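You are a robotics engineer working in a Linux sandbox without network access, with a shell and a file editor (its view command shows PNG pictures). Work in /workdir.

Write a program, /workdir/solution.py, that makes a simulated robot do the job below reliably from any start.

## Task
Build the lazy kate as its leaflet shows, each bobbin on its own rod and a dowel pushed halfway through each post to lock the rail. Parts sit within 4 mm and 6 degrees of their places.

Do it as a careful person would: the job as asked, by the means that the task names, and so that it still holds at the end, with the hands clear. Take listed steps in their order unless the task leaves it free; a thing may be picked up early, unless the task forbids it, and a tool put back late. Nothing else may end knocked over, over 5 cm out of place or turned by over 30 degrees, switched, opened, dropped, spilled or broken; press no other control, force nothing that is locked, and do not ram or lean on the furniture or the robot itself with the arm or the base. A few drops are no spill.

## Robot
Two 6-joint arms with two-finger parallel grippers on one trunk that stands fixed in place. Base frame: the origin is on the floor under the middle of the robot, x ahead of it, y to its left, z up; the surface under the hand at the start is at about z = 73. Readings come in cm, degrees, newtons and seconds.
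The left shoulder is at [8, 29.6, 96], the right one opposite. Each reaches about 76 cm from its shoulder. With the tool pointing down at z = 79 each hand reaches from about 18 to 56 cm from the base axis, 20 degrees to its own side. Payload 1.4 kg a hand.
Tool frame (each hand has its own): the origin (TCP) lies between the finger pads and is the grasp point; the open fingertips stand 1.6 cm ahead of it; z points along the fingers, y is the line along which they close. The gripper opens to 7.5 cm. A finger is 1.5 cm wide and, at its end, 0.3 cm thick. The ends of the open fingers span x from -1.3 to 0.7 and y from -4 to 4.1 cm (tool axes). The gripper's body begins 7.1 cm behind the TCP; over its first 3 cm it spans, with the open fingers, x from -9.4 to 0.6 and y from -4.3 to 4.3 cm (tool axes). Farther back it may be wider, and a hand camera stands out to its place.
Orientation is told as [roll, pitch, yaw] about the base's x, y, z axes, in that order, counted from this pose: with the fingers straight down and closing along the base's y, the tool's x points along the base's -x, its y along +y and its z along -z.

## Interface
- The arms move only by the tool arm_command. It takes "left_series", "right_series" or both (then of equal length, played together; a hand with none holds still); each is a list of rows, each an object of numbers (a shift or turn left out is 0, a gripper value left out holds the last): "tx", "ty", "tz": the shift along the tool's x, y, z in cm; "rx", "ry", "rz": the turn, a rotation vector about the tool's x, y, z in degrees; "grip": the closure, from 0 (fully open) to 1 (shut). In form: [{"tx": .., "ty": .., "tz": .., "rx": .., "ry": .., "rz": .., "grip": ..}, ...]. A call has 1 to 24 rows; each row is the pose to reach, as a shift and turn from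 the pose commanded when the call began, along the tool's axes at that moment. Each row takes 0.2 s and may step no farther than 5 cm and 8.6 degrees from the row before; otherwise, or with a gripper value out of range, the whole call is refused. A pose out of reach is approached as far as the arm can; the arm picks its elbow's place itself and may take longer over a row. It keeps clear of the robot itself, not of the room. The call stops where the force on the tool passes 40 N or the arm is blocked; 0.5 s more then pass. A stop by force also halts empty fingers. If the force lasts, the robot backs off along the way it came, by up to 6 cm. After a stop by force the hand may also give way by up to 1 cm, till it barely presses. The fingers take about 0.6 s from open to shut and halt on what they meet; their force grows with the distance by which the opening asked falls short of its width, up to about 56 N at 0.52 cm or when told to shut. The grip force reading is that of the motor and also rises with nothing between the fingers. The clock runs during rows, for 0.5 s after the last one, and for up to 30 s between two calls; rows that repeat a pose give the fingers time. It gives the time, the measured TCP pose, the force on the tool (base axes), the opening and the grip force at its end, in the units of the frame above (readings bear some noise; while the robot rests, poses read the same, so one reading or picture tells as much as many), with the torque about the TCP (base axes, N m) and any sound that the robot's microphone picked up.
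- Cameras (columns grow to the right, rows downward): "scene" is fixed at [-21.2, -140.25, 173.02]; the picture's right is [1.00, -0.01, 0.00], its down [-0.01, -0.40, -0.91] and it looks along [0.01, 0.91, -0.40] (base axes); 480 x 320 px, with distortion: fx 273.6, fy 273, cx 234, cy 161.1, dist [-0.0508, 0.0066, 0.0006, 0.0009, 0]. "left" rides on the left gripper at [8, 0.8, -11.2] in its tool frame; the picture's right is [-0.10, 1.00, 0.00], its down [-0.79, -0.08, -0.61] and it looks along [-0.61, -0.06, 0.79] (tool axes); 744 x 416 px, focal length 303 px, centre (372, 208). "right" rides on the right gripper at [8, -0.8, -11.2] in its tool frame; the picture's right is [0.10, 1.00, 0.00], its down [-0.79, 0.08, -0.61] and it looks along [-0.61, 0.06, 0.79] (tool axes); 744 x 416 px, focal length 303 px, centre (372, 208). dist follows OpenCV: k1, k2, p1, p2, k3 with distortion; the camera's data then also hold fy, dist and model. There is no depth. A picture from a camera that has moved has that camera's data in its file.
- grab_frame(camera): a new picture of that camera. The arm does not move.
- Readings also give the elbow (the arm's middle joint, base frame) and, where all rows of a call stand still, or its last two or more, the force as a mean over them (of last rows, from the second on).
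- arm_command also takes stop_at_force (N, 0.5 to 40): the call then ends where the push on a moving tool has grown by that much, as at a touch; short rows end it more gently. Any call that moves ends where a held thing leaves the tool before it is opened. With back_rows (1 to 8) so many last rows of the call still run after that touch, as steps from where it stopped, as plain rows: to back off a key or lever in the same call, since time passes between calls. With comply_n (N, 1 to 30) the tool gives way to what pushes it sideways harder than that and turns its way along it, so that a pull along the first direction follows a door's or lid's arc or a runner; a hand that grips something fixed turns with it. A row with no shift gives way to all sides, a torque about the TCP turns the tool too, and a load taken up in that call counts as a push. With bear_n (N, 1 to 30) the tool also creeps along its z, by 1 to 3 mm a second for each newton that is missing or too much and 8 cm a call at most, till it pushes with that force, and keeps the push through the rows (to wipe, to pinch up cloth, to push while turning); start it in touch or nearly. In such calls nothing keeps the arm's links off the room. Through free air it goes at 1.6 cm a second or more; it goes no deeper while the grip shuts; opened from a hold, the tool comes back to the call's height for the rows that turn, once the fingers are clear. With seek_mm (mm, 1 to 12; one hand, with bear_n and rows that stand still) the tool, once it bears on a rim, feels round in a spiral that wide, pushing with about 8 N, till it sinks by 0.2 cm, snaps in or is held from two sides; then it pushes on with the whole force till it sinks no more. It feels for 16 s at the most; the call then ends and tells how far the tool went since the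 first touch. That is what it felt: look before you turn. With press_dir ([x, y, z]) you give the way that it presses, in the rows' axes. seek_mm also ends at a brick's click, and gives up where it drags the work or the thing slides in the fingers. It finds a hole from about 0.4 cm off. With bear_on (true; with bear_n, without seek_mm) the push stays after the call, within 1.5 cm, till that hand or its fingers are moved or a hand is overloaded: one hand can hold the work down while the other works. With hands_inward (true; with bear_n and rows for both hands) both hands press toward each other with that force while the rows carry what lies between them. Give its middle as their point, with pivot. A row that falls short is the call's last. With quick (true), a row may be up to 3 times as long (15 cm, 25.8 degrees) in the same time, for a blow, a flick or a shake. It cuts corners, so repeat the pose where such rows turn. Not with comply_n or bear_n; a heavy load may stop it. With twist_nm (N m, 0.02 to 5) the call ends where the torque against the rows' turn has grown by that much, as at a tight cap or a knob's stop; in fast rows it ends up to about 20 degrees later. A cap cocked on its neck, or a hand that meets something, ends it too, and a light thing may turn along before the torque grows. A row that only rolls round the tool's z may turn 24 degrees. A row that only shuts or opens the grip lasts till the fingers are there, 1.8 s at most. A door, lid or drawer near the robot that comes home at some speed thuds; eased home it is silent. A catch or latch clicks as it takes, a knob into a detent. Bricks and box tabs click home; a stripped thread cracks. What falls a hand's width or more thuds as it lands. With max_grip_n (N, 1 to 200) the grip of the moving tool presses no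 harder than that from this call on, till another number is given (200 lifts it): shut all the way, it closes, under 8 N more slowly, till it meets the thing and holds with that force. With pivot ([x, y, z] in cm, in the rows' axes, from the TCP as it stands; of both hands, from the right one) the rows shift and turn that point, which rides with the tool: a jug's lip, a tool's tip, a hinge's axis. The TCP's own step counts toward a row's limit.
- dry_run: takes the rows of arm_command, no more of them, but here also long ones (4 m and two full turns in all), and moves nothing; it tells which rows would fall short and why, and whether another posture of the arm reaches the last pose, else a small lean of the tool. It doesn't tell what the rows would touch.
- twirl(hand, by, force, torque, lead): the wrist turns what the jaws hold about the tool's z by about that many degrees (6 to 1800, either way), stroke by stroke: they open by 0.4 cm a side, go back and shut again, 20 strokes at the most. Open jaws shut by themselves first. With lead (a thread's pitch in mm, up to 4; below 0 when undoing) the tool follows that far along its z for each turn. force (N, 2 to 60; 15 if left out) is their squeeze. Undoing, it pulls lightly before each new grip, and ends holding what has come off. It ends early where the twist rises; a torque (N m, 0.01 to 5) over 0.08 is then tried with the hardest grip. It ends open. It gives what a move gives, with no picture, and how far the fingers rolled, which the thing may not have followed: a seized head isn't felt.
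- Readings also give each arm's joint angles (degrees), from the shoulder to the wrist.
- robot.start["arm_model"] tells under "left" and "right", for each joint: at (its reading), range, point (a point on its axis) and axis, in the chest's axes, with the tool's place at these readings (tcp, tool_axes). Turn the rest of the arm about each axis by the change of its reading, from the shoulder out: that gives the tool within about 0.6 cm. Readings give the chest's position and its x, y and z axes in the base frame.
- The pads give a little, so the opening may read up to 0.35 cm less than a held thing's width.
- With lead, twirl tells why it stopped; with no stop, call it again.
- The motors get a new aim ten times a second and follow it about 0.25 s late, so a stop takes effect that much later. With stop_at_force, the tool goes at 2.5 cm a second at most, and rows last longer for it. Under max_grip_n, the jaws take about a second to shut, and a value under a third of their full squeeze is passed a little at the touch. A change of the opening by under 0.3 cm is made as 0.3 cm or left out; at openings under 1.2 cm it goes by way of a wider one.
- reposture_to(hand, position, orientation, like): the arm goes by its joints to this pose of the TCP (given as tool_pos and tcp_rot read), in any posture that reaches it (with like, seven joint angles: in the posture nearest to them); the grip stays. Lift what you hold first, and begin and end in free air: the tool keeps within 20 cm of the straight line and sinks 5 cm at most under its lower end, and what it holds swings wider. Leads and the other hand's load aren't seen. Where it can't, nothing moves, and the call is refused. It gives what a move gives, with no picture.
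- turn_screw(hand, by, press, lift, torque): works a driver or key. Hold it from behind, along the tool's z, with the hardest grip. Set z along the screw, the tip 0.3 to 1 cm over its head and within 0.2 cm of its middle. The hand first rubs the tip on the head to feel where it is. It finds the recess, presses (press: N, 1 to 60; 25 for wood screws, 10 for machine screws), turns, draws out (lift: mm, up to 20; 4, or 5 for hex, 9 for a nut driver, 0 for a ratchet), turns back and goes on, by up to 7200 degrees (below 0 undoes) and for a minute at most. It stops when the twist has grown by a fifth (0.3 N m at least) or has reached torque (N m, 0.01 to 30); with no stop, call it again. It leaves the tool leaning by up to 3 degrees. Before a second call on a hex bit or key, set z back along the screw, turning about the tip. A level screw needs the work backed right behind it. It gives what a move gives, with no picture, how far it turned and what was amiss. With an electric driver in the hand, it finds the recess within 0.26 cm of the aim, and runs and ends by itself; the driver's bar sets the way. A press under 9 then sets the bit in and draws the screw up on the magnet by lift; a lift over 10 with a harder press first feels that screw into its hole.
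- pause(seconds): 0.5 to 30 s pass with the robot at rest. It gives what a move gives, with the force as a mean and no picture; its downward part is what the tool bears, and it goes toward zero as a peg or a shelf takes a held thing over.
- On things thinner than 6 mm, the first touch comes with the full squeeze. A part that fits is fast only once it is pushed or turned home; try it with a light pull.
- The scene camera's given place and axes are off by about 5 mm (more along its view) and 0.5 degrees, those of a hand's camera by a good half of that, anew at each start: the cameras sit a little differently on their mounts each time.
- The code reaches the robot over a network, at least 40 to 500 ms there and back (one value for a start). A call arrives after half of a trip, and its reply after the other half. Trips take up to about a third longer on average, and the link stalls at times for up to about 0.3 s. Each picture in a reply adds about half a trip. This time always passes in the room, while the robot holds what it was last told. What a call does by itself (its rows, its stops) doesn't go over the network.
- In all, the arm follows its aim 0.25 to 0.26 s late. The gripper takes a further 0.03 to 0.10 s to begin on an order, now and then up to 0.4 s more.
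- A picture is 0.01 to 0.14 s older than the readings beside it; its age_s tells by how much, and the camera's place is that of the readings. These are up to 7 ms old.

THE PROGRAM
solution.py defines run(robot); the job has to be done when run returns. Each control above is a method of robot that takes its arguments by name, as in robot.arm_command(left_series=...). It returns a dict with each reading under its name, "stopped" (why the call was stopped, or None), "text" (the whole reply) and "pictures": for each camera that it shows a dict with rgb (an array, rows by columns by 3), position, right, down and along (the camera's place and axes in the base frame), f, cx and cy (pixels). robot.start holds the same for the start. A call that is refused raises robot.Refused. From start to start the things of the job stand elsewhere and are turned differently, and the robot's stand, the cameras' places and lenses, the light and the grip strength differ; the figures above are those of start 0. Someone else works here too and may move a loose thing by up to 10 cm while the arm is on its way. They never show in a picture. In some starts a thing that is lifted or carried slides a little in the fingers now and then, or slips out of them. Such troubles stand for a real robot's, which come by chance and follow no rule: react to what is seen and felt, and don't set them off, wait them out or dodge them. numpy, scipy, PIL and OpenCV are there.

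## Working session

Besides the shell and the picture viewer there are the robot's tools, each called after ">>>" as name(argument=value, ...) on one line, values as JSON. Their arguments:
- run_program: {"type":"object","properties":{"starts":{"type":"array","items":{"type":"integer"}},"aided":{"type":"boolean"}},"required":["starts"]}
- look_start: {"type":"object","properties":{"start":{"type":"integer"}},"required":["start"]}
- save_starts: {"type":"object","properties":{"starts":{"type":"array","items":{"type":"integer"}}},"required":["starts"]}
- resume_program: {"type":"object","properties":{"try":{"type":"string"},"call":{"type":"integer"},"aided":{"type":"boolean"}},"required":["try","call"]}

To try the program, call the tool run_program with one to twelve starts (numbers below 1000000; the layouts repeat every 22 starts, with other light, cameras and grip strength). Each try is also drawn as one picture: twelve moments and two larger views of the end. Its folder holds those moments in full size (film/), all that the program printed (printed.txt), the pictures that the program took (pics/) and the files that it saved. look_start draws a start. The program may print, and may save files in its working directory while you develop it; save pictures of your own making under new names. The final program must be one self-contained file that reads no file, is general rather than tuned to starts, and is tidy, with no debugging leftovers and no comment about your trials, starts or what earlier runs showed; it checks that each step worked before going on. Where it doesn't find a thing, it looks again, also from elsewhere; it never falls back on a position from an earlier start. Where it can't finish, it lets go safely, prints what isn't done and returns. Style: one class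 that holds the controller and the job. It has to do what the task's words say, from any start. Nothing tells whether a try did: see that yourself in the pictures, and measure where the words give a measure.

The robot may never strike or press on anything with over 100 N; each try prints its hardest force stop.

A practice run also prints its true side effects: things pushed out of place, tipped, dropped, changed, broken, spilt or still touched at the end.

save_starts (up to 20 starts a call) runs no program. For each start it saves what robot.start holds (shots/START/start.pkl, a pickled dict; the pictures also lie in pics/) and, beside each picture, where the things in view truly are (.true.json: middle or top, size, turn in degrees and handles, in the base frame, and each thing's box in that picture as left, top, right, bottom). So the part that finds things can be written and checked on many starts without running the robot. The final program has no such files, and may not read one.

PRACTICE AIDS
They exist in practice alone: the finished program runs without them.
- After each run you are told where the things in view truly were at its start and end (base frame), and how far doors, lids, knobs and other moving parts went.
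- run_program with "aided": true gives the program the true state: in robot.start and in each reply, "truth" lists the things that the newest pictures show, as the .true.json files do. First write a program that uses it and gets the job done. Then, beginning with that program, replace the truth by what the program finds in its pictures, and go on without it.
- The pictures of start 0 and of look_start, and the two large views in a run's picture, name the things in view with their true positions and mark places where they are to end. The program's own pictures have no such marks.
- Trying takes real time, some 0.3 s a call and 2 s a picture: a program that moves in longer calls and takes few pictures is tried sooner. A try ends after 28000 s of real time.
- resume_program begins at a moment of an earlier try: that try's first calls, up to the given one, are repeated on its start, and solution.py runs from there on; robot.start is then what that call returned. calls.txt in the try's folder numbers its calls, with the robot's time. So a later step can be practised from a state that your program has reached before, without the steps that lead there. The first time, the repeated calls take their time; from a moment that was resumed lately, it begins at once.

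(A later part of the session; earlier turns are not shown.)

```bash
cd /workdir && cat src/h_grasp.py
```

```text
    # ------------------------------------------------------------ gripping

    def rate_grips(self, arm, part, grips, frame, path, play):
        """Scores of grips, by the part's twins, with the part at a pose and shifted along a path."""
        tools = (frame @ part.twins @ grips.poses[:, None]).reshape(-1, 4, 4)
        gaps = np.minimum(grips.widths + play, FULL_GAP).repeat(len(part.twins))
        stations = [tools, tools @ pose((0, 0, -2.5)), tools @ pose((0, 0, -5))] + [pose(shift) @ tools for shift in path]
        alive, score = np.arange(len(tools)), np.zeros(len(tools))
        slack = np.full(len(tools), 25.0)
        for station in stations:
            joints = joints_for(arm, station[alive])
            slack[alive] = np.minimum(slack[alive], joint_room(arm.linkage, joints))
            score[alive] -= np.abs(joints[:, 4]) / 60 / len(stations)
            alive = alive[slack[alive] > grips.slack]
        for station in stations:
            if len(alive):
                joints = joints_for(arm, station[alive])
                room = self.room_for(arm, joints, gaps[alive], [part])
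                score[alive] += np.minimum(room, 1.5) * 2 / len(stations)
                alive = alive[room > grips.margin]
        if len(alive):
            shut = grips.widths.repeat(len(part.twins))[alive]
            alive = alive[self.room_for(arm, joints_for(arm, tools[alive]), shut, [part]) > grips.margin - 0.1]
        result = np.full(len(tools), -np.inf)
        result[alive] = (score + slack / 12)[alive]
        return result.reshape(len(grips.poses), -1)

    def choices(self, part, leeway):
        """For each arm the grips that it may use on a part: only the present one while the part is held."""
        for arm in self.arms:
            if arm.part is part:
                return [(arm, loosened(grip_table([(inverse(arm.hold), arm.width, 0.0)], -0.15, 1.5), leeway))]
        return [(arm, loosened(part.grips, leeway)) for arm in self.arms]

    def rate_start(self, arm, part, grips):
        if arm.part is part:
            return np.where(np.arange(len(part.twins)) == 0, 0.0, -np.inf)[None]
        path = [] if is_entered(part) else [part.lift * Z]
        scores = self.rate_grips(arm, part, grips, part.frame, path, TAKING_PLAY) + grips.merits[:, None]
        tools = part.frame @ part.twins @ grips.poses[:, None]
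        for failed in part.failures:
            scores -= 0.8 * np.exp(-(np.linalg.norm((tools - failed) * (3, 3, 3, 1), axis=(2, 3)) / 2) ** 2)
        return scores

    def rate_seat(self, arm, part, grips):
        """Scores of grips, by drops and twins, for sliding a part onto its seat."""
        way, top = part.seat[:3, 2], misfit(part).height if is_caught(part) else part.depth + part.hover
        return np.array([self.rate_grips(arm, part, grips, aim_for(part, drop), [way * (top - drop) * share for share in (0.3, 1)],
                                         LEAVING_PLAY) - 0.4 * drop for drop in part.drops])

    def plan_direct(self, part, leeway):
        """The best way to bring a part to its seat in one grip, or None."""
        plans = []
        for arm, grips in self.choices(part, leeway):
            starts, seats = self.rate_start(arm, part, grips), self.rate_seat(arm, part, grips)
            if is_entered(part):
                alike = [nearest_twin(part, part.seat, part.frame @ twin) for twin in part.twins]
                nearer = np.array(part.drops) < max(misfit(part).height - 1.0, part.drops[0] + 0.01)
                total = starts + seats[:, :, alike] + np.where(nearer, 0, -20 if arm.part else -np.inf)[:, None, None]
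                drop, kind, first = np.unravel_index(np.argmax(total), total.shape)
                last = alike[first]
            else:
                total = starts.max(1)[:, None] + seats
                drop, kind, last = np.unravel_index(np.argmax(total), total.shape)
                first = np.argmax(starts[kind])
            plans.append(SimpleNamespace(score=total.max(), arm=arm, grip=part.twins[first] @ grips.poses[kind],
                                         width=grips.widths[kind], twin=part.twins[last] @ inverse(part.twins[first]),
                                         drop=part.drops[drop], stop=None))
        best = max(plans, key=lambda plan: plan.score)
        return best if np.isfinite(best.score) else None

    def free_stops(self, part):
        """Poses in which a part could be set down on the mat, clear of everything."""
        balls, things = shape_balls(part.solids), without(self.scene, [part])
        raised = [body('', BOARD[1:])] + without(things, [self.board, self.table])
        level = [frame for up in part.ups if np.abs(up).max() == 1 for frame in resting_poses(part, up, 30)]
        stops = np.array([shifted(frame, (x, y, 0)) for x in (-15, -9, 0, 10, 16) for y in range(-36, 37, 6) for frame in level])
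        return stops[clearance(place_balls(stops, balls), raised) > 2.5]

    def plan_detour(self, part, leeway, aimless=False):
        """The best way to set a part down so that it can be taken anew, or None; aimless, to set it down anywhere.

        The part is let go at stop and comes to lie at rest, which differs where it is left to topple.
        """
        starts = [(arm, grips, self.rate_start(arm, part, grips)) for arm, grips in self.choices(part, leeway)]
        starts = [(arm, grips, start) for arm, grips, start in starts if np.isfinite(start).any()]
        rests, anew, plans = self.free_stops(part), loosened(part.grips, leeway), []
        seats = [self.rate_seat(arm, part, anew).max((0, 2)) + anew.merits for arm in self.arms]
        for count, rest in enumerate(self.random.permutation(rests)[:250 * bool(starts)]):
            if count >= 40 and len(plans) > 5:
                break
            onward = 0.0 if aimless else max((self.rate_grips(arm, part, anew, rest, [3 * Z], TAKING_PLAY).max(1) + seat).max()
                                             for arm, seat in zip(self.arms, seats))
            onward -= 3 * (part.round and abs(rest[2, 2]) < 0.5)
            for (arm, grips, start), roll in product(starts, part.rolls if np.isfinite(onward) else ()):
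                stop = shifted(rest @ pose(axes=turn(roll * Z)), abs(roll) / 80 * Z)
                total = start.max(1)[:, None] + self.rate_grips(arm, part, grips, shifted(stop, 0.2 * Z), [3 * Z], LEAVING_PLAY)
                kind, last = np.unravel_index(np.argmax(total), total.shape)
                first = part.twins[np.argmax(start[kind])]
                if np.isfinite(total.max()):
                    twin = part.twins[last] @ inverse(first)
                    plans.append(SimpleNamespace(score=total.max() + onward - abs(roll) / 10, arm=arm, width=grips.widths[kind],
                                                 grip=first @ grips.poses[kind], stop=stop @ twin, rest=rest @ twin))
        return max(plans, key=lambda plan: plan.score, default=None)

    def plan(self, part):
        """How to go on with a part: in one grip if that can be done, and with as much room as can be had."""
        plan = (self.plan_direct(part, 0) or self.plan_direct(part, 0.2) or self.plan_detour(part, 0.1)
                or self.plan_direct(part, 0.45) or self.plan_detour(part, 0.45) or self.plan_detour(part, 0.6, aimless=True))
        if plan is None:
            part.found = any(arm.part is part for arm in self.arms)
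            raise RuntimeError(f'no hand can get at the {part.name}')
        return plan

    def still_there(self, part, view):
        """Checks a part, and the loose ones next to it, against a view. Tells whether all are about where they were.

        A long part that was moved along itself still shows much of its outline, so more of it is asked for.
        """
        before, middle = part.frame, carry(part.frame, part.middle)
        for other in [part] + without(self.parts, [part]):
            near = np.linalg.norm(carry(other.frame, other.middle) - middle) < 12 + other.span / 2
            if other is part or near and other.found and other.loose and other.alarms < 3:
                least = 0.85 - 0.1 * other.alarms if other is part and part.loose and part.span > 20 else 0.0
                if self.sight(other, [view], SHIFTED, least) is False:
                    other.found, other.alarms = False, other.alarms + 1
        return not self.missing and np.linalg.norm(twist_between(before, part.frame, middle)[:3]) < 1.0

    def take(self, part, plan):
        """Grips a part, and lifts it unless it is on its way in. Tells whether that worked."""
        arm, gap, entered = plan.arm, min(plan.width + TAKING_PLAY, FULL_GAP), is_entered(part)

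        def short_by(distance):
            return part.frame @ plan.grip @ pose((0, 0, -distance))

        part.failures.append(short_by(0))
        self.make_way(arm, [short_by(6), short_by(0), shifted(short_by(0), 5 * Z)], gap)
        if gap < arm.gap and self.room_for(arm, arm.joints, gap) < 1:
            self.park(arm)
        self.set_gap(arm, min(gap, arm.gap))
        self.travel(arm, short_by(5.5))
        self.set_gap(arm, gap)
        if not self.still_there(part, self.look(arm)):
            return False
        self.slide(arm, short_by(2.5), 1.0)
        if self.still_there(part, self.look(arm)):
            self.slide(arm, short_by(0), stop_at_force=15)
            miss = carry(inverse(arm.tool), short_by(0)[:3, 3])
            self.note('miss', miss)
            if 0.25 < np.hypot(miss[0], miss[2]) < 1:
                self.slide(arm, short_by(0), stop_at_force=15)
            self.set_gap(arm, 0, part.force)
            if grips_width(arm, plan.width):
                arm.part, arm.grip, arm.width = part, plan.grip, plan.width
                part.failures.pop()
                set_hold(arm, pinched(arm.tool, part.frame, plan.grip), 0.15, 2.0)
                if not entered:
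                    self.slide(arm, shifted(arm.tool, part.lift * Z))
                self.check_hold(arm, [self.look(arm)])
                return True
            self.note('GRIP FAILED', arm.gap, plan.width)
            self.set_gap(arm, gap)
        self.slide(arm, arm.tool @ pose((0, 0, -4)), 0.8)
        return False

    def let_go(self, arm):
        """Opens the fingers a little and draws them back until they are clear."""
        arm.part = None
        self.set_gap(arm, arm.gap + LEAVING_PLAY)
        tools = np.array([arm.tool @ pose((0, 0, -back)) for back in (5.5, 6.5, 7.5)])
        joints = joints_for(arm, tools)
        room = np.minimum(self.room_for(arm, joints, arm.gap), 2.0) - 10 * (joint_room(arm.linkage, joints) < 3)
        self.slide(arm, tools[np.argmax(room)], 0.8)

    def set_down(self, part, plan):
        """Lays the held part on the mat."""
        arm = plan.arm
        self.make_way(arm, [plan.stop @ inverse(arm.hold)], arm.gap)
        self.travel(arm, shifted(plan.stop, 3 * Z) @ inverse(arm.hold))
        self.track_held(arm, [self.look(arm)])
        self.slide(arm, shifted(plan.stop, -0.1 * Z) @ inverse(arm.hold), 0.3, stop_at_force=8)
        self.let_go(arm)
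        part.frame = part.rest = shifted(plan.rest, (part.frame - plan.stop)[:3, 3] * (1, 1, 0))
        part.spread, part.loose = LYING, True
        self.still_there(part, self.look(arm))

    def put_away(self, arm, choosy=True):
        """Frees a hand. A part that does not sit in its host is set down: on a free spot if choosy, else right below."""
        if not is_caught(arm.part):
            plan = self.plan_detour(arm.part, 0.6, aimless=True) if choosy else None
            if plan:
                self.set_down(arm.part, plan)
                return
            if choosy:
                self.park(arm)
            self.slide(arm, shifted(arm.tool, -(lowest(own_balls(arm)) + 1) * Z), stop_at_force=8)
            arm.part.found = False
        self.let_go(arm)

    def check_hold(self, arm, views, jolt=1.0):
        """Tracks the held part. If it lies in the fingers in no way that can be made out, it is put away to be taken anew."""
        part = arm.part
        if not self.track_held(arm, views, jolt):
            self.put_away(arm)
            part.found = False
            raise RuntimeError(f'the {part.name} was lost from sight in the {arm.side} hand')

    def fetch(self, part):
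        """Gets a part into a hand in a grip that can seat it. Gives the plan for that."""
        for _ in range(10):
            self.search()
            plan = self.plan(part)
            self.note('PLAN', part.name, plan.arm.side, round(plan.score, 1), 'grip', plan.grip[:3, 3], 'toolz', (part.frame @ plan.grip)[:3, 2], 'drop', getattr(plan, 'drop', None), 'stop', None if plan.stop is None else plan.stop[:3, 2:].T)
            if plan.arm.part is not part:
                if not self.take(part, plan) or plan.stop is None:
                    continue
            if plan.stop is None:
                return plan
            self.set_down(part, plan)
        raise RuntimeError(f'the {part.name} could not be picked up')
```

```bash
cd /workdir && cat src/i_job.py; cat mk.py dbg.py inj.py
```

```text
    # ------------------------------------------------------------ joining

    def watch(self, arm, part, tools):
        """Puts the other hand's camera where it sees the joint from the side while this arm goes through some poses."""
        joints, way, mouths = joints_for(arm, np.array(tools)), part.seat[:3, 2], meeting_points(part, part.depth)
        rises = (0.1, 1, 3) if part.hosts[0] is self.base or part.through else (0.3, 2, -2, -4, -6)
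        place = self.vantage(self.other(arm), [mouth + way * rise for mouth in mouths for rise in rises], (22, 26, 31, 36),
                             crossing(way, mouths.mean(0) - (tools[0] @ arm.camera)[:3, 3]),
                             [part] + without(part.hosts, [self.base]), arm_balls(arm, joints, arm.gap + 1).reshape(-1, 4),
                             arm_balls(arm, joints, arm.gap + 1, load_balls(arm)).reshape(-1, 4))
        if place:
            self.travel(place.arm, place.tool)

    def sight_hosts(self, part, views, steady=False):
        """Corrects the poses of a part's hosts. steady tells that nothing has touched them since they were surveyed."""
        off = misfit(part)
        touching = off.height < part.depth + 0.3 and off.aside < 3
        for host in part.hosts:
            if host is self.base:
                self.sight(host, views)
                continue
            if steady:
                fit = self.fit_resting(host, views, host.frame, host.frame, host.doubt + wobble(host.middle, 0.01, 0.05 * host.lean))
                self.note('steady', host.name, round(fit.share, 2), fit.count, twist_between(host.frame, fit.frame, carry(host.frame, host.length * Z)))
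                if verdict(fit):
                    host.frame = fit.frame
                if verdict(fit) is not False:
                    continue
            if touching or host.lean > 1 or self.sight(host, views) is False:
                self.sight(host, views, wobble(host.middle, 0.05, (2.5, 2.5, 0.5)))

    def survey(self, part):
        """Views a part's hosts from more and more sides, until it is sure where their mouths are."""
        for arm in self.arms:
            if arm.part:
                self.park(arm)
        for host in part.hosts:
            host.doubt = host.spread
        points = [carry(host.frame, share * host.length * Z) for host in part.hosts for share in (0.45, 0.75, 1)]
        views = [self.look(arm) for arm in self.arms]
        while True:
            self.audit(part.hosts, views)
            self.sight_hosts(part, views)
            doubt = mouth_doubt(part)
            self.note('SURVEY', len(views), doubt, self.truth(part.hosts[0]))
            if np.linalg.norm(doubt) < 0.035 or len(views) > 5:
                return
            view = self.view_of(points, (20, 25, 31), crossing(part.seat[:3, 2], doubt), part.hosts)
            if view is None or any(np.linalg.norm((view.frame - other.frame)[:3, 3]) < 3 for other in views):
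                return
            views.append(view)

    def observe(self, arm, jolt=1.0, steady=False):
        """Updates the held part and its hosts by both cameras."""
        views = [self.look(arm), self.look(self.other(arm))]
        self.check_hold(arm, views, jolt)
        self.sight_hosts(arm.part, views, steady)
        self.note('OFF', vars(misfit(arm.part)), self.truth(arm.part), '| host', self.truth(arm.part.hosts[0]), 'doubt', mouth_doubt(arm.part))

    def enter(self, arm, part, aim, stir):
        """Lines the held part up with its hosts and starts it in, circling by stir.

        A host that may stay leaning after a miss has to be surveyed anew, so there is only one attempt.
        """
        way, in_base = -part.seat[:3, 2], part.hosts[0] is self.base
        for attempt in range(3 if part.hosts[0].lean < 1 else 1):
            self.observe(arm, 1.0, not attempt)
            self.approach(arm, aim(part.depth + 1.8), way, stop_at_force=15)
            self.observe(arm, 0.5, not attempt)
            for _ in range(5):
                self.approach(arm, aim(part.depth + 0.55), way, stop_at_force=15)
                self.observe(arm, 0.2, not attempt)
                error = cross(aim(part.depth + 0.55)[:3, 3] - arm.tool[:3, 3], way)
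                self.note('ERR', error)
                if np.linalg.norm(error) < 0.12:
                    break
            self.approach(arm, aim(part.depth), way, 1.0, max(stir, 0.2 * (attempt > 0)), stop_at_force=12)
            self.observe(arm)
            if in_base and not is_entered(part):
                self.bear(arm, way, 9, seek_mm=4)
                self.observe(arm)
            if is_caught(part):
                return
            self.slide(arm, aim(part.depth + part.hover), 0.4, stop_at_force=20)
        raise RuntimeError(f'the {part.name} does not go in')

    def push_home(self, arm, part, aim, drop):
        """Slides the held part on to where it is let go. If it does not get deep enough to stand, it is drawn out again."""
        way = -part.seat[:3, 2]
        for attempt in range(5):
            if attempt % 2 and not drop:
                self.bear(arm, way, 7 + 5 * attempt)
            else:
                self.slide(arm, aim(drop or -0.15), 0.6 if part.depth > 5 else 0.3, 0.2 * (attempt > 1), stop_at_force=12)
            self.observe(arm)
            if not is_caught(part):
                break
            enough = part.depth - 1 if attempt == 4 else drop + 1 if drop else 0.17 + 0.12 * attempt
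            if misfit(part).height < enough or host_lean(part) > 4.5:
                return
        self.slide(arm, aim(part.depth + part.hover), 0.4, stop_at_force=20)
        raise RuntimeError(f'the {part.name} hangs on its way in')

    def push_through(self, arm, part, plan):
        """Slides the held part on through its host. It is straightened first and kept circling, so that it does not jam."""
        seat = aim_for(part, 0)
        for attempt in range(5):
            for height, stir in ((misfit(part).height, 0.0), (plan.drop, 0.12 + 0.03 * attempt)):
                self.slide(arm, seat @ pose(height * Z) @ plan.twin @ inverse(arm.hold), 0.3, stir, stop_at_force=12)
                self.observe(arm)
                if host_lean(part) < 1.5:
                    seat = aim_for(part, 0)
            if abs(misfit(part).height - plan.drop) < (0.5 if plan.drop else 0.11 + 0.02 * attempt) and host_lean(part) < 2:
                return

    def sight_seated(self, part, views):
        """Looks for a part all along its way in, but first where it was let go and on its seat. Gives the best fit."""
        last, way = part.frame, part.seat[:3, 2]
        along = np.outer(np.r_[way, 0, 0, 0], np.r_[way, 0, 0, 0])
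        spread = wobble(part.seat[:3, :3] @ part.middle, 0.1, 1.5) + spread_of(0.12, 1) + 0.2 * along
        fits = []
        for frame in (last, aim_for(part, 0)):
            part.frame = frame
            start = scan_body(views, part, self.scene, carry(frame, part.middle), spread_of(0.25, 2) + 0.8 * along)
            fits.append(self.fit_resting(part, views, frame if start is None else start, frame, spread))
        best = max(fits, key=support_of)
        part.frame = best.frame
        frames = [shifted(best.frame, way * (height - misfit(part).height))
                  for height in np.arange(-2.4 * part.through, part.depth, 0.6)]
        other = max((self.fit_resting(part, views, frame, frame, spread) for frame in frames), key=support_of)
        self.note('seated', part.name, [(round(fit.share, 2), fit.count, round(float(way @ (fit.frame - part.seat)[:3, 3]), 2)) for fit in fits + [other]])
        if support_of(other) > 1.15 * support_of(best) + 3:
            best = other
        part.found = bool(verdict(best))
        part.frame = part.rest = best.frame if part.found else last
        part.spread, part.doubt = spread, best.spread
        return best

    def confirm(self, part):
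        """Finds out where a part that was let go has come to rest, from more sides if need be. Tells whether it is home.

        A part that has no stop is always measured from the side as well.
        """
        views, way, shun = [self.look(arm) for arm in self.arms], part.seat[:3, 2], []
        while True:
            sure = is_clear(self.sight_seated(part, views)) and way @ part.doubt[:3, :3] @ way < 0.15 ** 2
            measure = part.through and abs(misfit(part).height) < 0.6
            if sure and (shun or not measure) or len(shun) > 3:
                break
            shun += [unit(part.seat[:3, 3] - view.frame[:3, 3]) for view in views]
            merit = broadside(way) if sure else novelty(shun)
            view = self.view_of(extremes(part), (18, 22, 27, 33), merit, [part])
            if view is None:
                break
            views = views * part.found + [view]
        self.sight_hosts(part, views)
        self.note('CONFIRM', part.name, part.found, vars(misfit(part)), self.truth(part), 'axial %.2f' % np.sqrt(way @ part.doubt[:3, :3] @ way))
        return part.found and is_home(part)

    def recheck(self, part):
        """Takes a part that was seated for unseated unless it is seen to be home still."""
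        part.seated = False
        if self.confirm(part):
            settle(part)

    def audit(self, parts, views):
        """Makes sure that the seated ones among some parts have not been knocked from their places."""
        for part in parts:
            if part.seated and is_absent(self.fit_resting(part, views, part.frame, part.rest, part.spread)):
                self.note('AUDIT', part.name)
                self.recheck(part)
                if not part.seated:
                    raise RuntimeError(f'the {part.name} has come out again')

    def join(self, part, plan, stir):
        """Puts the held part on its seat, or as near as this grip allows, and lets go. Tells whether it is home."""
        arm = plan.arm

        def aim(height):
            return aim_for(part, height) @ plan.twin @ inverse(arm.hold)

        top = misfit(part).height if is_caught(part) else part.depth + part.hover
        tools = [aim(height) for height in np.linspace(top, plan.drop, 4)]
        self.make_way(arm, tools, arm.gap + 1)
        if not is_entered(part):
            self.travel(arm, tools[0])
        elif not is_caught(part):
            self.slide(arm, tools[0], 0.4, stop_at_force=20)
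        self.watch(arm, part, tools + [tools[-1] @ pose((0, 0, -5))])
        if not is_entered(part):
            self.enter(arm, part, aim, stir)
        if part.through:
            self.push_through(arm, part, plan)
        else:
            self.push_home(arm, part, aim, plan.drop)
        self.let_go(arm)
        part.loose = False
        if plan.drop and not part.through:
            part.frame = aim_for(part, 0) @ plan.twin
        return self.confirm(part)

    # ------------------------------------------------------------ the job

    def install(self, part):
        """Makes one attempt to bring a part home, from wherever it is now. After many in vain, it is gripped anew."""
        for arm in self.arms:
            if arm.part and (arm.part is not part or part.attempts % 6 == 0):
                self.put_away(arm)
        self.search()
        if not is_entered(part) and part.hosts[0] is not self.base:
            self.survey(part)
        home = is_home(part) and all(arm.part is not part for arm in self.arms)
        if not home and not self.join(part, self.fetch(part), 0.2 * (part.through or part.attempts > 2)):
            raise RuntimeError(f'the {part.name} does not sit right')
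        settle(part)
        self.audit(without(self.parts, [part]), [arm.view for arm in self.arms])

    def assemble(self):
        """Fits the parts in the leaflet's order, and goes back to any that has come out again."""
        while self.unseated:
            part = self.unseated[0]
            part.attempts += 1
            self.note('STEP' if part.attempts == 1 else 'AGAIN', part.name, self.save(part) if part.attempts == 1 else '')
            try:
                self.install(part)
            except RuntimeError as error:
                self.note('TROUBLE', error)
                if part.attempts > 15:
                    raise

    def leave(self):
        """Sets down what is still held and takes both hands away."""
        for attempt in range(4):
            for arm in sorted(self.arms, key=lambda arm: (not arm.part, -arm.tool[2, 3])):
                try:
                    if arm.part:
                        self.put_away(arm, attempt < 2)
                    self.park(arm)
                except RuntimeError as error:
                    print(f'The {arm.side} hand is not clear yet: {error}.')

    def build(self):
        """Follows the leaflet step by step, and then checks the parts that a hand may have brushed since."""
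        try:
            if self.unknown:
                self.find_kit()
            self.assemble()
            self.note('STEP', 'inspection', self.save(None))
            for part in self.parts[-5:-1]:
                self.recheck(part)
                self.assemble()
            print('The lazy kate is built.')
        except RuntimeError as error:
            print(f'Stopped because {error}. Not fitted:', ', '.join(part.name for part in self.unseated))
        finally:
            self.leave()


import glob,sys
src=''.join(open(f).read() for f in sorted(glob.glob('/workdir/src/[a-y]_*.py')))
out=src+'\n'+open('/workdir/dbg.py').read()+'\n'+''.join(open(f).read() for f in sys.argv[1:])
compile(out,'s','exec')
open('/workdir/solution.py','w').write(out)
import pickle, time, traceback, os, zlib
np.set_printoptions(precision=2, suppress=True, linewidth=250, legacy='1.25')
class Rec:
    def __init__(s, robot): s.r=robot; s.start=robot.start; s.Refused=robot.Refused; s.n=0; s.truth=robot.start.get('truth'); s.pics=0; s.states=[]; s.t=0
    def __getattr__(s, name):
        f=getattr(s.r,name)
        def g(**kw):
            rep=f(**kw); s.n+=1; s.t=rep.get('time',s.t)
            if name=='grab_frame': s.pics+=1
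            if rep.get('truth'): s.truth=rep['truth']
            return rep
        return g
OUT=open('notes.txt','w')
def _fmt(a):
    if isinstance(a,dict): return ' '.join(f'{k}={v:.2f}' for k,v in a.items())
    return a
def _note(self,*a): print(f'[{self.robot.n}]',*map(_fmt,a),file=OUT,flush=True)
def _trace(self,arm,rows,options,r):
    s=arm.side
    extra=[l for l in r['text'].split('\n') if l.strip() and not any(l.startswith(k) for k in ('time','left_','right_','chest','truth','  ','left joints','right joints'))]
    self.note(f"t={r['time']} {s} n={len(rows)} {({a:b for a,b in options.items() if a!='press_dir'} or '')} tool={arm.tool[:3,3]} F={r[s+'_wrist_force']} gap={arm.gap}",*(['STOP',r['stopped']] if r['stopped'] else []), ' | '.join(extra)[:400])
def _truth(self,part):
    T=self.robot.truth
    if not T: return ''
    T=T['things'] if isinstance(T,dict) else T
    c=inverse(self.left.foot)[:3,3]; K=np.array([41.5 if c[0]<44 else 46.5,round((c[1]-3)/5)*5+3,73.9])
    key={'base':'kate base','rod':'steel','post':'post','rail':'top rail','peg':'tension peg'}.get(part.name,part.name.split()[0]+(' plying' if 'bobbin' in part.name else ''))
    m=carry(part.frame,part.middle); L=[(np.array(t['centre'])-K,t['tilt']) for t in T if key in t['name'] and not (part.name=='rail' and 0)]
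    if not L: return 'est %s'%m
    p,tl=min(L,key=lambda e:np.linalg.norm(e[0]-m)); return f'est {m} true {p} tilt {tl}'
def _save(self,part):
    r=self.robot; self.robot=None; name=f'ck_{r.n}.pkl'
    pickle.dump(dict(vars(self)),open(name,'wb')); self.robot=r; return f'{name} t={r.t} cpu={time.process_time():.0f}'
_look=LazyKate.look
def _look2(self,arm):
    v=_look(self,arm); r=self.robot
    if hasattr(r,'states'): r.states.append(dict(n=r.n,pic=r.pics,side=arm.side,frame=v.frame,hidden=zlib.compress(np.packbits(v.hidden).tobytes()),parts=[(p.frame,p.found) for p in self.parts],base=self.base.frame,tool=arm.tool,gap=arm.gap,truth=r.truth))
    return v
LazyKate.note=_note; LazyKate.trace=_trace; LazyKate.truth=_truth; LazyKate.save=_save; LazyKate.look=_look2
def restore(robot,path):
    k=LazyKate.__new__(LazyKate); vars(k).update(pickle.load(open(path,'rb'))); k.robot=robot
    k.table.solids=TABLE; k.board.solids=BOARD; k.base.solids=BASE; k.leaflet.solids=LEAFLET
    k.base.doubt=IN_FENCE; k.base.lean=0.0
    for a in k.arms: a.barred=getattr(a,'barred',[])
    fresh=[p for s in list_steps(k.base) for p in s]
    for p,f in zip(k.parts,fresh): vars(p).update(KINDS[p.name]); p.seat=f.seat; [setattr(p,a,b) for a,b in vars(f).items() if not hasattr(p,a)]
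    return k
def main(robot): LazyKate(robot).build()
def run(robot):
    rec=Rec(robot); t0=time.time(); c0=time.process_time()
    try: main(rec)
    except Exception: traceback.print_exc(file=OUT); print(traceback.format_exc()[-900:])
    pickle.dump(rec.states,open('states.pkl','wb'))
    print('calls',rec.n,'real',round(time.time()-t0),'cpu',round(time.process_time()-c0))

# practice only: lets parts fall on their way, to exercise the recovery
DROP={0:.5,1:.5,2:1,3:1,4:1,11:.5,12:1,13:1,14:1,15:1}; SKIP=range(5,11)
_travel=LazyKate.travel; _install=LazyKate.install; _join=LazyKate.join
def _join2(self,part,plan,stir):
    self.carrying=True
    try: return _join(self,part,plan,stir)
    finally: self.carrying=False
def _travel2(self,arm,tool,may_park=True):
    p=arm.part
    if p and getattr(self,'carrying',0) and not hasattr(p,'dropped'):
        p.dropped=True; i=[q is p for q in self.parts].index(True)
        if self.rng.uniform()<DROP.get(i,0):
            route=self.find_route(arm,joints_for(arm,tool))
            if route is not None:
                P=self.paced(arm,route); P=P[:max(2,int(len(P)*self.rng.uniform(.15,.9)))]
                self.play(arm,P,rest=0); self.note('DROP',i,p.name,carry(p.frame,p.middle))
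                arm.part=None; self.set_gap(arm,arm.gap+1.2); self.robot.pause(seconds=.5); arm.part=p; self.set_gap(arm,0)
    return _travel(self,arm,tool,may_park)
def _install2(self,part):
    i=[q is part for q in self.parts].index(True)
    if i in SKIP and not hasattr(part,'skipped'):
        self.search(); part.skipped=True
    elif part.attempts>(7 if part.through else 4) or any(hasattr(h,'skipped') for h in part.hosts):
        self.note('GIVE UP',i,part.name,self.truth(part)); part.skipped=True
        for a in self.arms:
            if a.part: self.put_away(a)
        if not part.found: part.found=True; part.frame=part.rest=pose((0,0,-40)); part.loose=False
    else: return _install(self,part)
LazyKate.unseated=property(lambda s:[p for p in s.parts if not p.seated and not hasattr(p,'skipped')])
LazyKate.travel=_travel2; LazyKate.install=_install2; LazyKate.join=_join2
LazyKate.recheck_=LazyKate.recheck
LazyKate.recheck=lambda s,p:None if hasattr(p,'skipped') else s.recheck_(p)
def main(robot):
    k=LazyKate(robot); k.rng=np.random.default_rng(int(np.asarray(robot.start['pictures']['scene']['rgb']).sum())); k.build()
```

```bash
cd /workdir && cat t35.py t38.py t39.py offlib.py ed.py; cat t32.py
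```

```text
# library: samples of fallen parts from injection runs
__name__='x'
exec(open('/workdir/show2.py').read())
import re
KEY={'rod':'steel','post':'post','rail':'top rail','peg':'tension peg','dowel':'dowel','guide':'guide','washer':'washer'}
def kit(S):
    g=[t['centre'] for s_ in S[:6] for t in s_['truth'] or [] if 'dowel' in t['name']]; return np.array((g[0][0]+12.5,max(c[1] for c in g)+24,73.9))
def drops(runs,name=None):
    for d in sorted(sum((glob.glob(f'/workdir/runs/{r}_*') for r in runs),[])):
        run=os.path.basename(d); _,S,P=rv(run); K=kit(S); L=open(d+'/notes.txt').read().split('\n')
        cks=sorted(int(f.split('_')[-1][:-4]) for f in glob.glob(d+'/ck_*.pkl'))
        for i,l in enumerate(L):
            m=re.match(r'\[(\d+)\] DROP (\d+) (\w+)',l)
            if not m or name and m[3]!=name: continue
            n0=int(m[1]); n1=next((c for c in cks if c>n0),10**6); key=KEY.get(m[3],m[3])
            first=next((int(re.match(r'\[(\d+)',x)[1]) for x in L[i:] if 'miss' in x or 'STEP' in x),n1)
            before=np.array([t['centre'] for s in S if s['n']<n0 for t in s['truth'] or [] if key in t['name']])
            seen=[(s['n'],t) for s in S if n0+3<s['n']<min(n1,first) for t in s['truth'] or [] if key in t['name'] and min(np.linalg.norm(before-np.array(t['centre']),axis=1))>1.5]
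            yield SimpleNamespace(run=run,d=d,S=S,P=P,K=K,n0=n0,n1=n1,first=first,idx=int(m[2]),name=m[3],ck=max(c for c in cks if c<=n0),seen=seen)
def true_frames(t,K,p):
    c=np.array(t['centre'])-K; out=[]
    tl=t['tilt']+(90 if p.name=='dowel' else 0)
    for sg in (1,-1):
        for roll in ((0,) if p.round else (0,90)):
            out.append(pose(c,turn((0,0,t['yaw']+90))@turn((0,sg*tl,0))@turn((0,0,roll)))@pose(-p.middle))
    return out
def state_for(D,n):
    k=restore(Dummy(),f'{D.d}/ck_{D.ck}.pkl'); k.unknown=[]; v,s=get_view(D.S,D.P,n); set_state(k,s)
    a=k.left if s['side']=='left' else k.right; put(a,s['tool']); a.gap=s['gap']; v.arm=a
    for x in k.arms: x.part=None
    return k,v
# single-view detection of fallen parts: t38.py name half
exec(open('/workdir/t35.py').read())
LOG=[]; LazyKate.note=lambda s,*a:LOG.append(a)
from collections import Counter
st=Counter(); name=sys.argv[1]
for j,D in enumerate(drops(['027'],name)):
    if j%2!=int(sys.argv[2]): continue
    out=[]
    ns=[s['n'] for s in D.S if D.n0+3<s['n']<min(D.n1,D.first)][:5]
    for n in ns:
        k,v=state_for(D,n); p=k.parts[D.idx]; p.found=False; p.frame=p.rest=pose((0,0,60))
        s=next(s for s in D.S if s['n']==n)
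        T=[t for t in s['truth'] if KEY[name] in t['name'] and min([np.linalg.norm(carry(q.frame,q.middle)+D.K-t['centre']) for q in k.parts if q.found])>1]
        vis=max([shows(v,carry(true_frames(t,D.K,p)[0],np.linspace(0,p.length,10)[:,None]*Z),k.scene).mean() for t in T]+[0])
        well=k.detect(p,v)
        if not p.found: r='-' ; st['miss' if vis>.5 else 'none']+=1
        else:
            c=carry(p.frame,p.middle); eye=v.frame[:3,3]
            e=min([(np.linalg.norm(cross(np.array(t['centre'])-D.K-c,unit(c-eye))),np.linalg.norm(np.array(t['centre'])-D.K-c)) for t in T]+[(99,99)])
            r='%s%.1f/%.1f'%('W' if well else '',*e); st[('good' if e[1]<1 else 'depth' if e[0]<1 else 'part' if e[0]<8 else 'false')+'W'*bool(well)]+=1
        out.append(f'{n}:v{vis:.1f} {r}')
    print(D.run[-2:],*out,sep=' | ')
print(st)
exec(open('/workdir/t35.py').read())
want=[tuple(a.split(':')) for a in sys.argv[2:]]; ims=[]
DD=list(drops(['027'],sys.argv[1]))
for r,n in want:
    n=int(n); D=next(D for D in DD if D.run.endswith(r) and D.n0<n<=D.n1)
    k,v=state_for(D,n); p=k.parts[D.idx]; p.found=False
    g,_=colour_gains(v,k.scene,p.colour.replace('steel','silver')); im=cv2.imread(v.file)
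    G=cv2.resize(np.stack([g*0+.5,(g+1)/2,(g+1)/2],-1),(496,277)); im=cv2.resize(im,(496,277)); cv2.putText(im,f'{r}:{n}',(3,14),0,0.5,(0,255,255),1)
    ims.append(np.hstack([im,(G*255).astype(np.uint8)]))
while len(ims)%2: ims.append(ims[0]*0)
cv2.imwrite('v/m.png',np.vstack([np.hstack(ims[i:i+2]) for i in range(0,len(ims),2)]))
exec(open('/workdir/off.py').read())
import json
def layout(s):
    st=pickle.load(open(f'/workdir/shots/{s}/start.pkl','rb'))
    r=Dummy(); r.start=st
    k=LazyKate(r)
    T=json.load(open(f'/workdir/shots/{s}/pics/000_scene.true.json'))['things']
    for c in ('left','right'): T+=json.load(open(f'/workdir/shots/{s}/pics/000_{c}.true.json'))['things']
    g=[t for t in T if 'dowel' in t['name']]; K=np.array((g[0]['centre'][0]+12.5,max(t['centre'][1] for t in g)+24,73.9))
    for a in k.arms: a.foot=pose(-K); locate(a)
    k.unknown=[]; k.K=K
    for p in k.parts:
        if not p.loose: continue
        key={'rail':'top rail','peg':'tension peg'}.get(p.name,p.name.split()[0]+' plying')
        t=next((t for t in T if key in t['name']),None)
        if t is None: print('no truth',p.name); p.found=True; continue
        c=np.array(t['centre'])-K
        if p.name=='rail': R=turn((0,0,t['yaw']+90))
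        elif t['tilt']: R=turn((0,0,t['yaw']+90))@turn((0,90,0))
        else: R=np.eye(3)
        p.frame=p.rest=pose(c,R)@pose(-p.middle); p.found=True; p.spread=LYING
    return k
def put(arm,tool):
    arm.read_joints=joints_for(arm,tool); arm.read=reading_for(arm,joints_for(arm,tool)); arm.read_joints=backward(arm.linkage,arm.read); locate(arm)
def tdesc(tool):
    z=tool[:3,2]; return 'tilt %.0f head %.0f'%(np.degrees(np.arccos(-z[2])),np.degrees(np.arctan2(z[1],z[0])))
import zlib
def run_views(run):
    d=sorted(glob.glob(f'/workdir/runs/{run}*'))[0]
    S=pickle.load(open(d+'/states.pkl','rb')); P=sorted((f for f in glob.glob(d+'/pics/*.png') if not os.path.basename(f).startswith('000_')),key=lambda f:int(os.path.basename(f).split('_')[0]))
    return d,S,P
def get_view(S,P,n):
    s=next(s for s in S if s['n']==n); f=P[s['pic']-1]
    j=json.load(open(f[:-4]+'.json')); j['rgb']=cv2.imread(f)[:,:,::-1]; v=make_view(j); v.name=f'{n}.png'; v.file=f
    v.frame=s['frame']; v.hidden=np.unpackbits(np.frombuffer(zlib.decompress(s['hidden']),np.uint8))[:v.hidden.size].reshape(v.hidden.shape)>0
    return v,s
def set_state(k,s):
    for p,(f,fo) in zip(k.parts,s['parts']): p.frame=f; p.found=fo
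    k.base.frame=s['base']
def load_ck(d):
    return restore(Dummy(),sorted(glob.glob(d+'/ck_*.pkl'),key=lambda f:int(f.split('_')[-1][:-4]))[-1])
_d=open('/workdir/dev.py').read(); exec(_d[_d.index('def draw('):])
import re
def sub(f,a,b,n=1):
    f='/workdir/src/'+f+'.py'; s=open(f).read(); assert s.count(a)>=1,(f,a); open(f,'w').write(s.replace(a,b,n))
def redef(f,name,new):
    """replace a whole function or method"""
    f='/workdir/src/'+f+'.py'; s=open(f).read()
    m=re.search(r'^( *)def '+name+r'\(.*?\n(?=\n*(?:\1[^ \n]|[^ \n]|\Z))',s,re.S|re.M); assert m,name
    open(f,'w').write(s[:m.start()]+new.strip('\n')+'\n'+s[m.end():] if new else s[:m.start()]+s[m.end():].lstrip('\n'))
# kinematic drop test: t32.py count seed idx...
import sys
ARGS=sys.argv[1:]; sys.argv=['x']
exec(open('/workdir/t16.py').read())
N=int(ARGS[0]); rng=np.random.default_rng(int(ARGS[1]))
for idx in map(int,ARGS[2:]):
    ok=0; t0=time.process_time(); det=0
    for trial in range(N):
        n=int(rng.integers(20)); k=layout(n); k.__class__=K; k.rows=k.calls=k.looks=0; k.log=[]; k.cur=k.nxt=p=k.parts[idx]
        for q in k.parts[:idx]: q.frame=q.seat; q.loose=False; settle(q)
        for a in k.arms: put(a,a.foot@pose((28,34*(1 if a is k.left else -1),102),tool_axes(15,-10*(1 if a is k.left else -1))))
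        a,b=carry(p.frame,p.middle),carry(p.seat,p.middle); balls=shape_balls(p.solids)
        while True:
            at=a+(b-a)*rng.uniform()+rng.normal(0,5,3); up=p.ups[rng.integers(len(p.ups))]
            if 'bobbin' not in p.name and p.name in('peg',) and rng.uniform()<.7: up=X
            R=resting_poses(p,up,5); f=R[rng.integers(len(R))]; lv=level_under(at,[k.board,k.base,k.table])
            if lv not in (0,) and abs(lv)>0.01 and abs(lv-2.4)>0.01 and abs(lv+0.9)>0.01 or at[0]<-20.5: continue
            f=shifted(f,(at[0],at[1],lv))
            if clearance(place_balls(f,balls),without(k.scene,[p]))>-0.06: break
        p.frame=p.rest=f; p.loose=True; p.spread=LYING; stops=[]
        sd=k.set_down; k.set_down=lambda part,plan:(stops.append(1),sd(part,plan))
        err=None
        for att in range(4):
            p.attempts+=1
            try: k.install(p); err=None; break
            except RuntimeError as e: err=str(e); p.found=True
        ok+=err is None; det+=len(stops)
        room=clearance(place_balls(f,balls),without(k.scene,[p,k.table,k.board]+[k.base]*int(lv>1))+[body('',BOARD[1:])])
        if err: print(' ',p.name,'layout',n,'at',carry(f,p.middle),'axis',f[:3,2],'room %.1f'%room,err,'stops',len(stops))
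    print(p.name,ok,'of',N,'detours',det,'cpu %.0f'%(time.process_time()-t0),flush=True)
```

```bash
cd /workdir && python t39.py rod 45:228 46:265 53:110 55:183 56:166 52:207 54:119 2>&1 | tail -5
```

```text
(no output)
```

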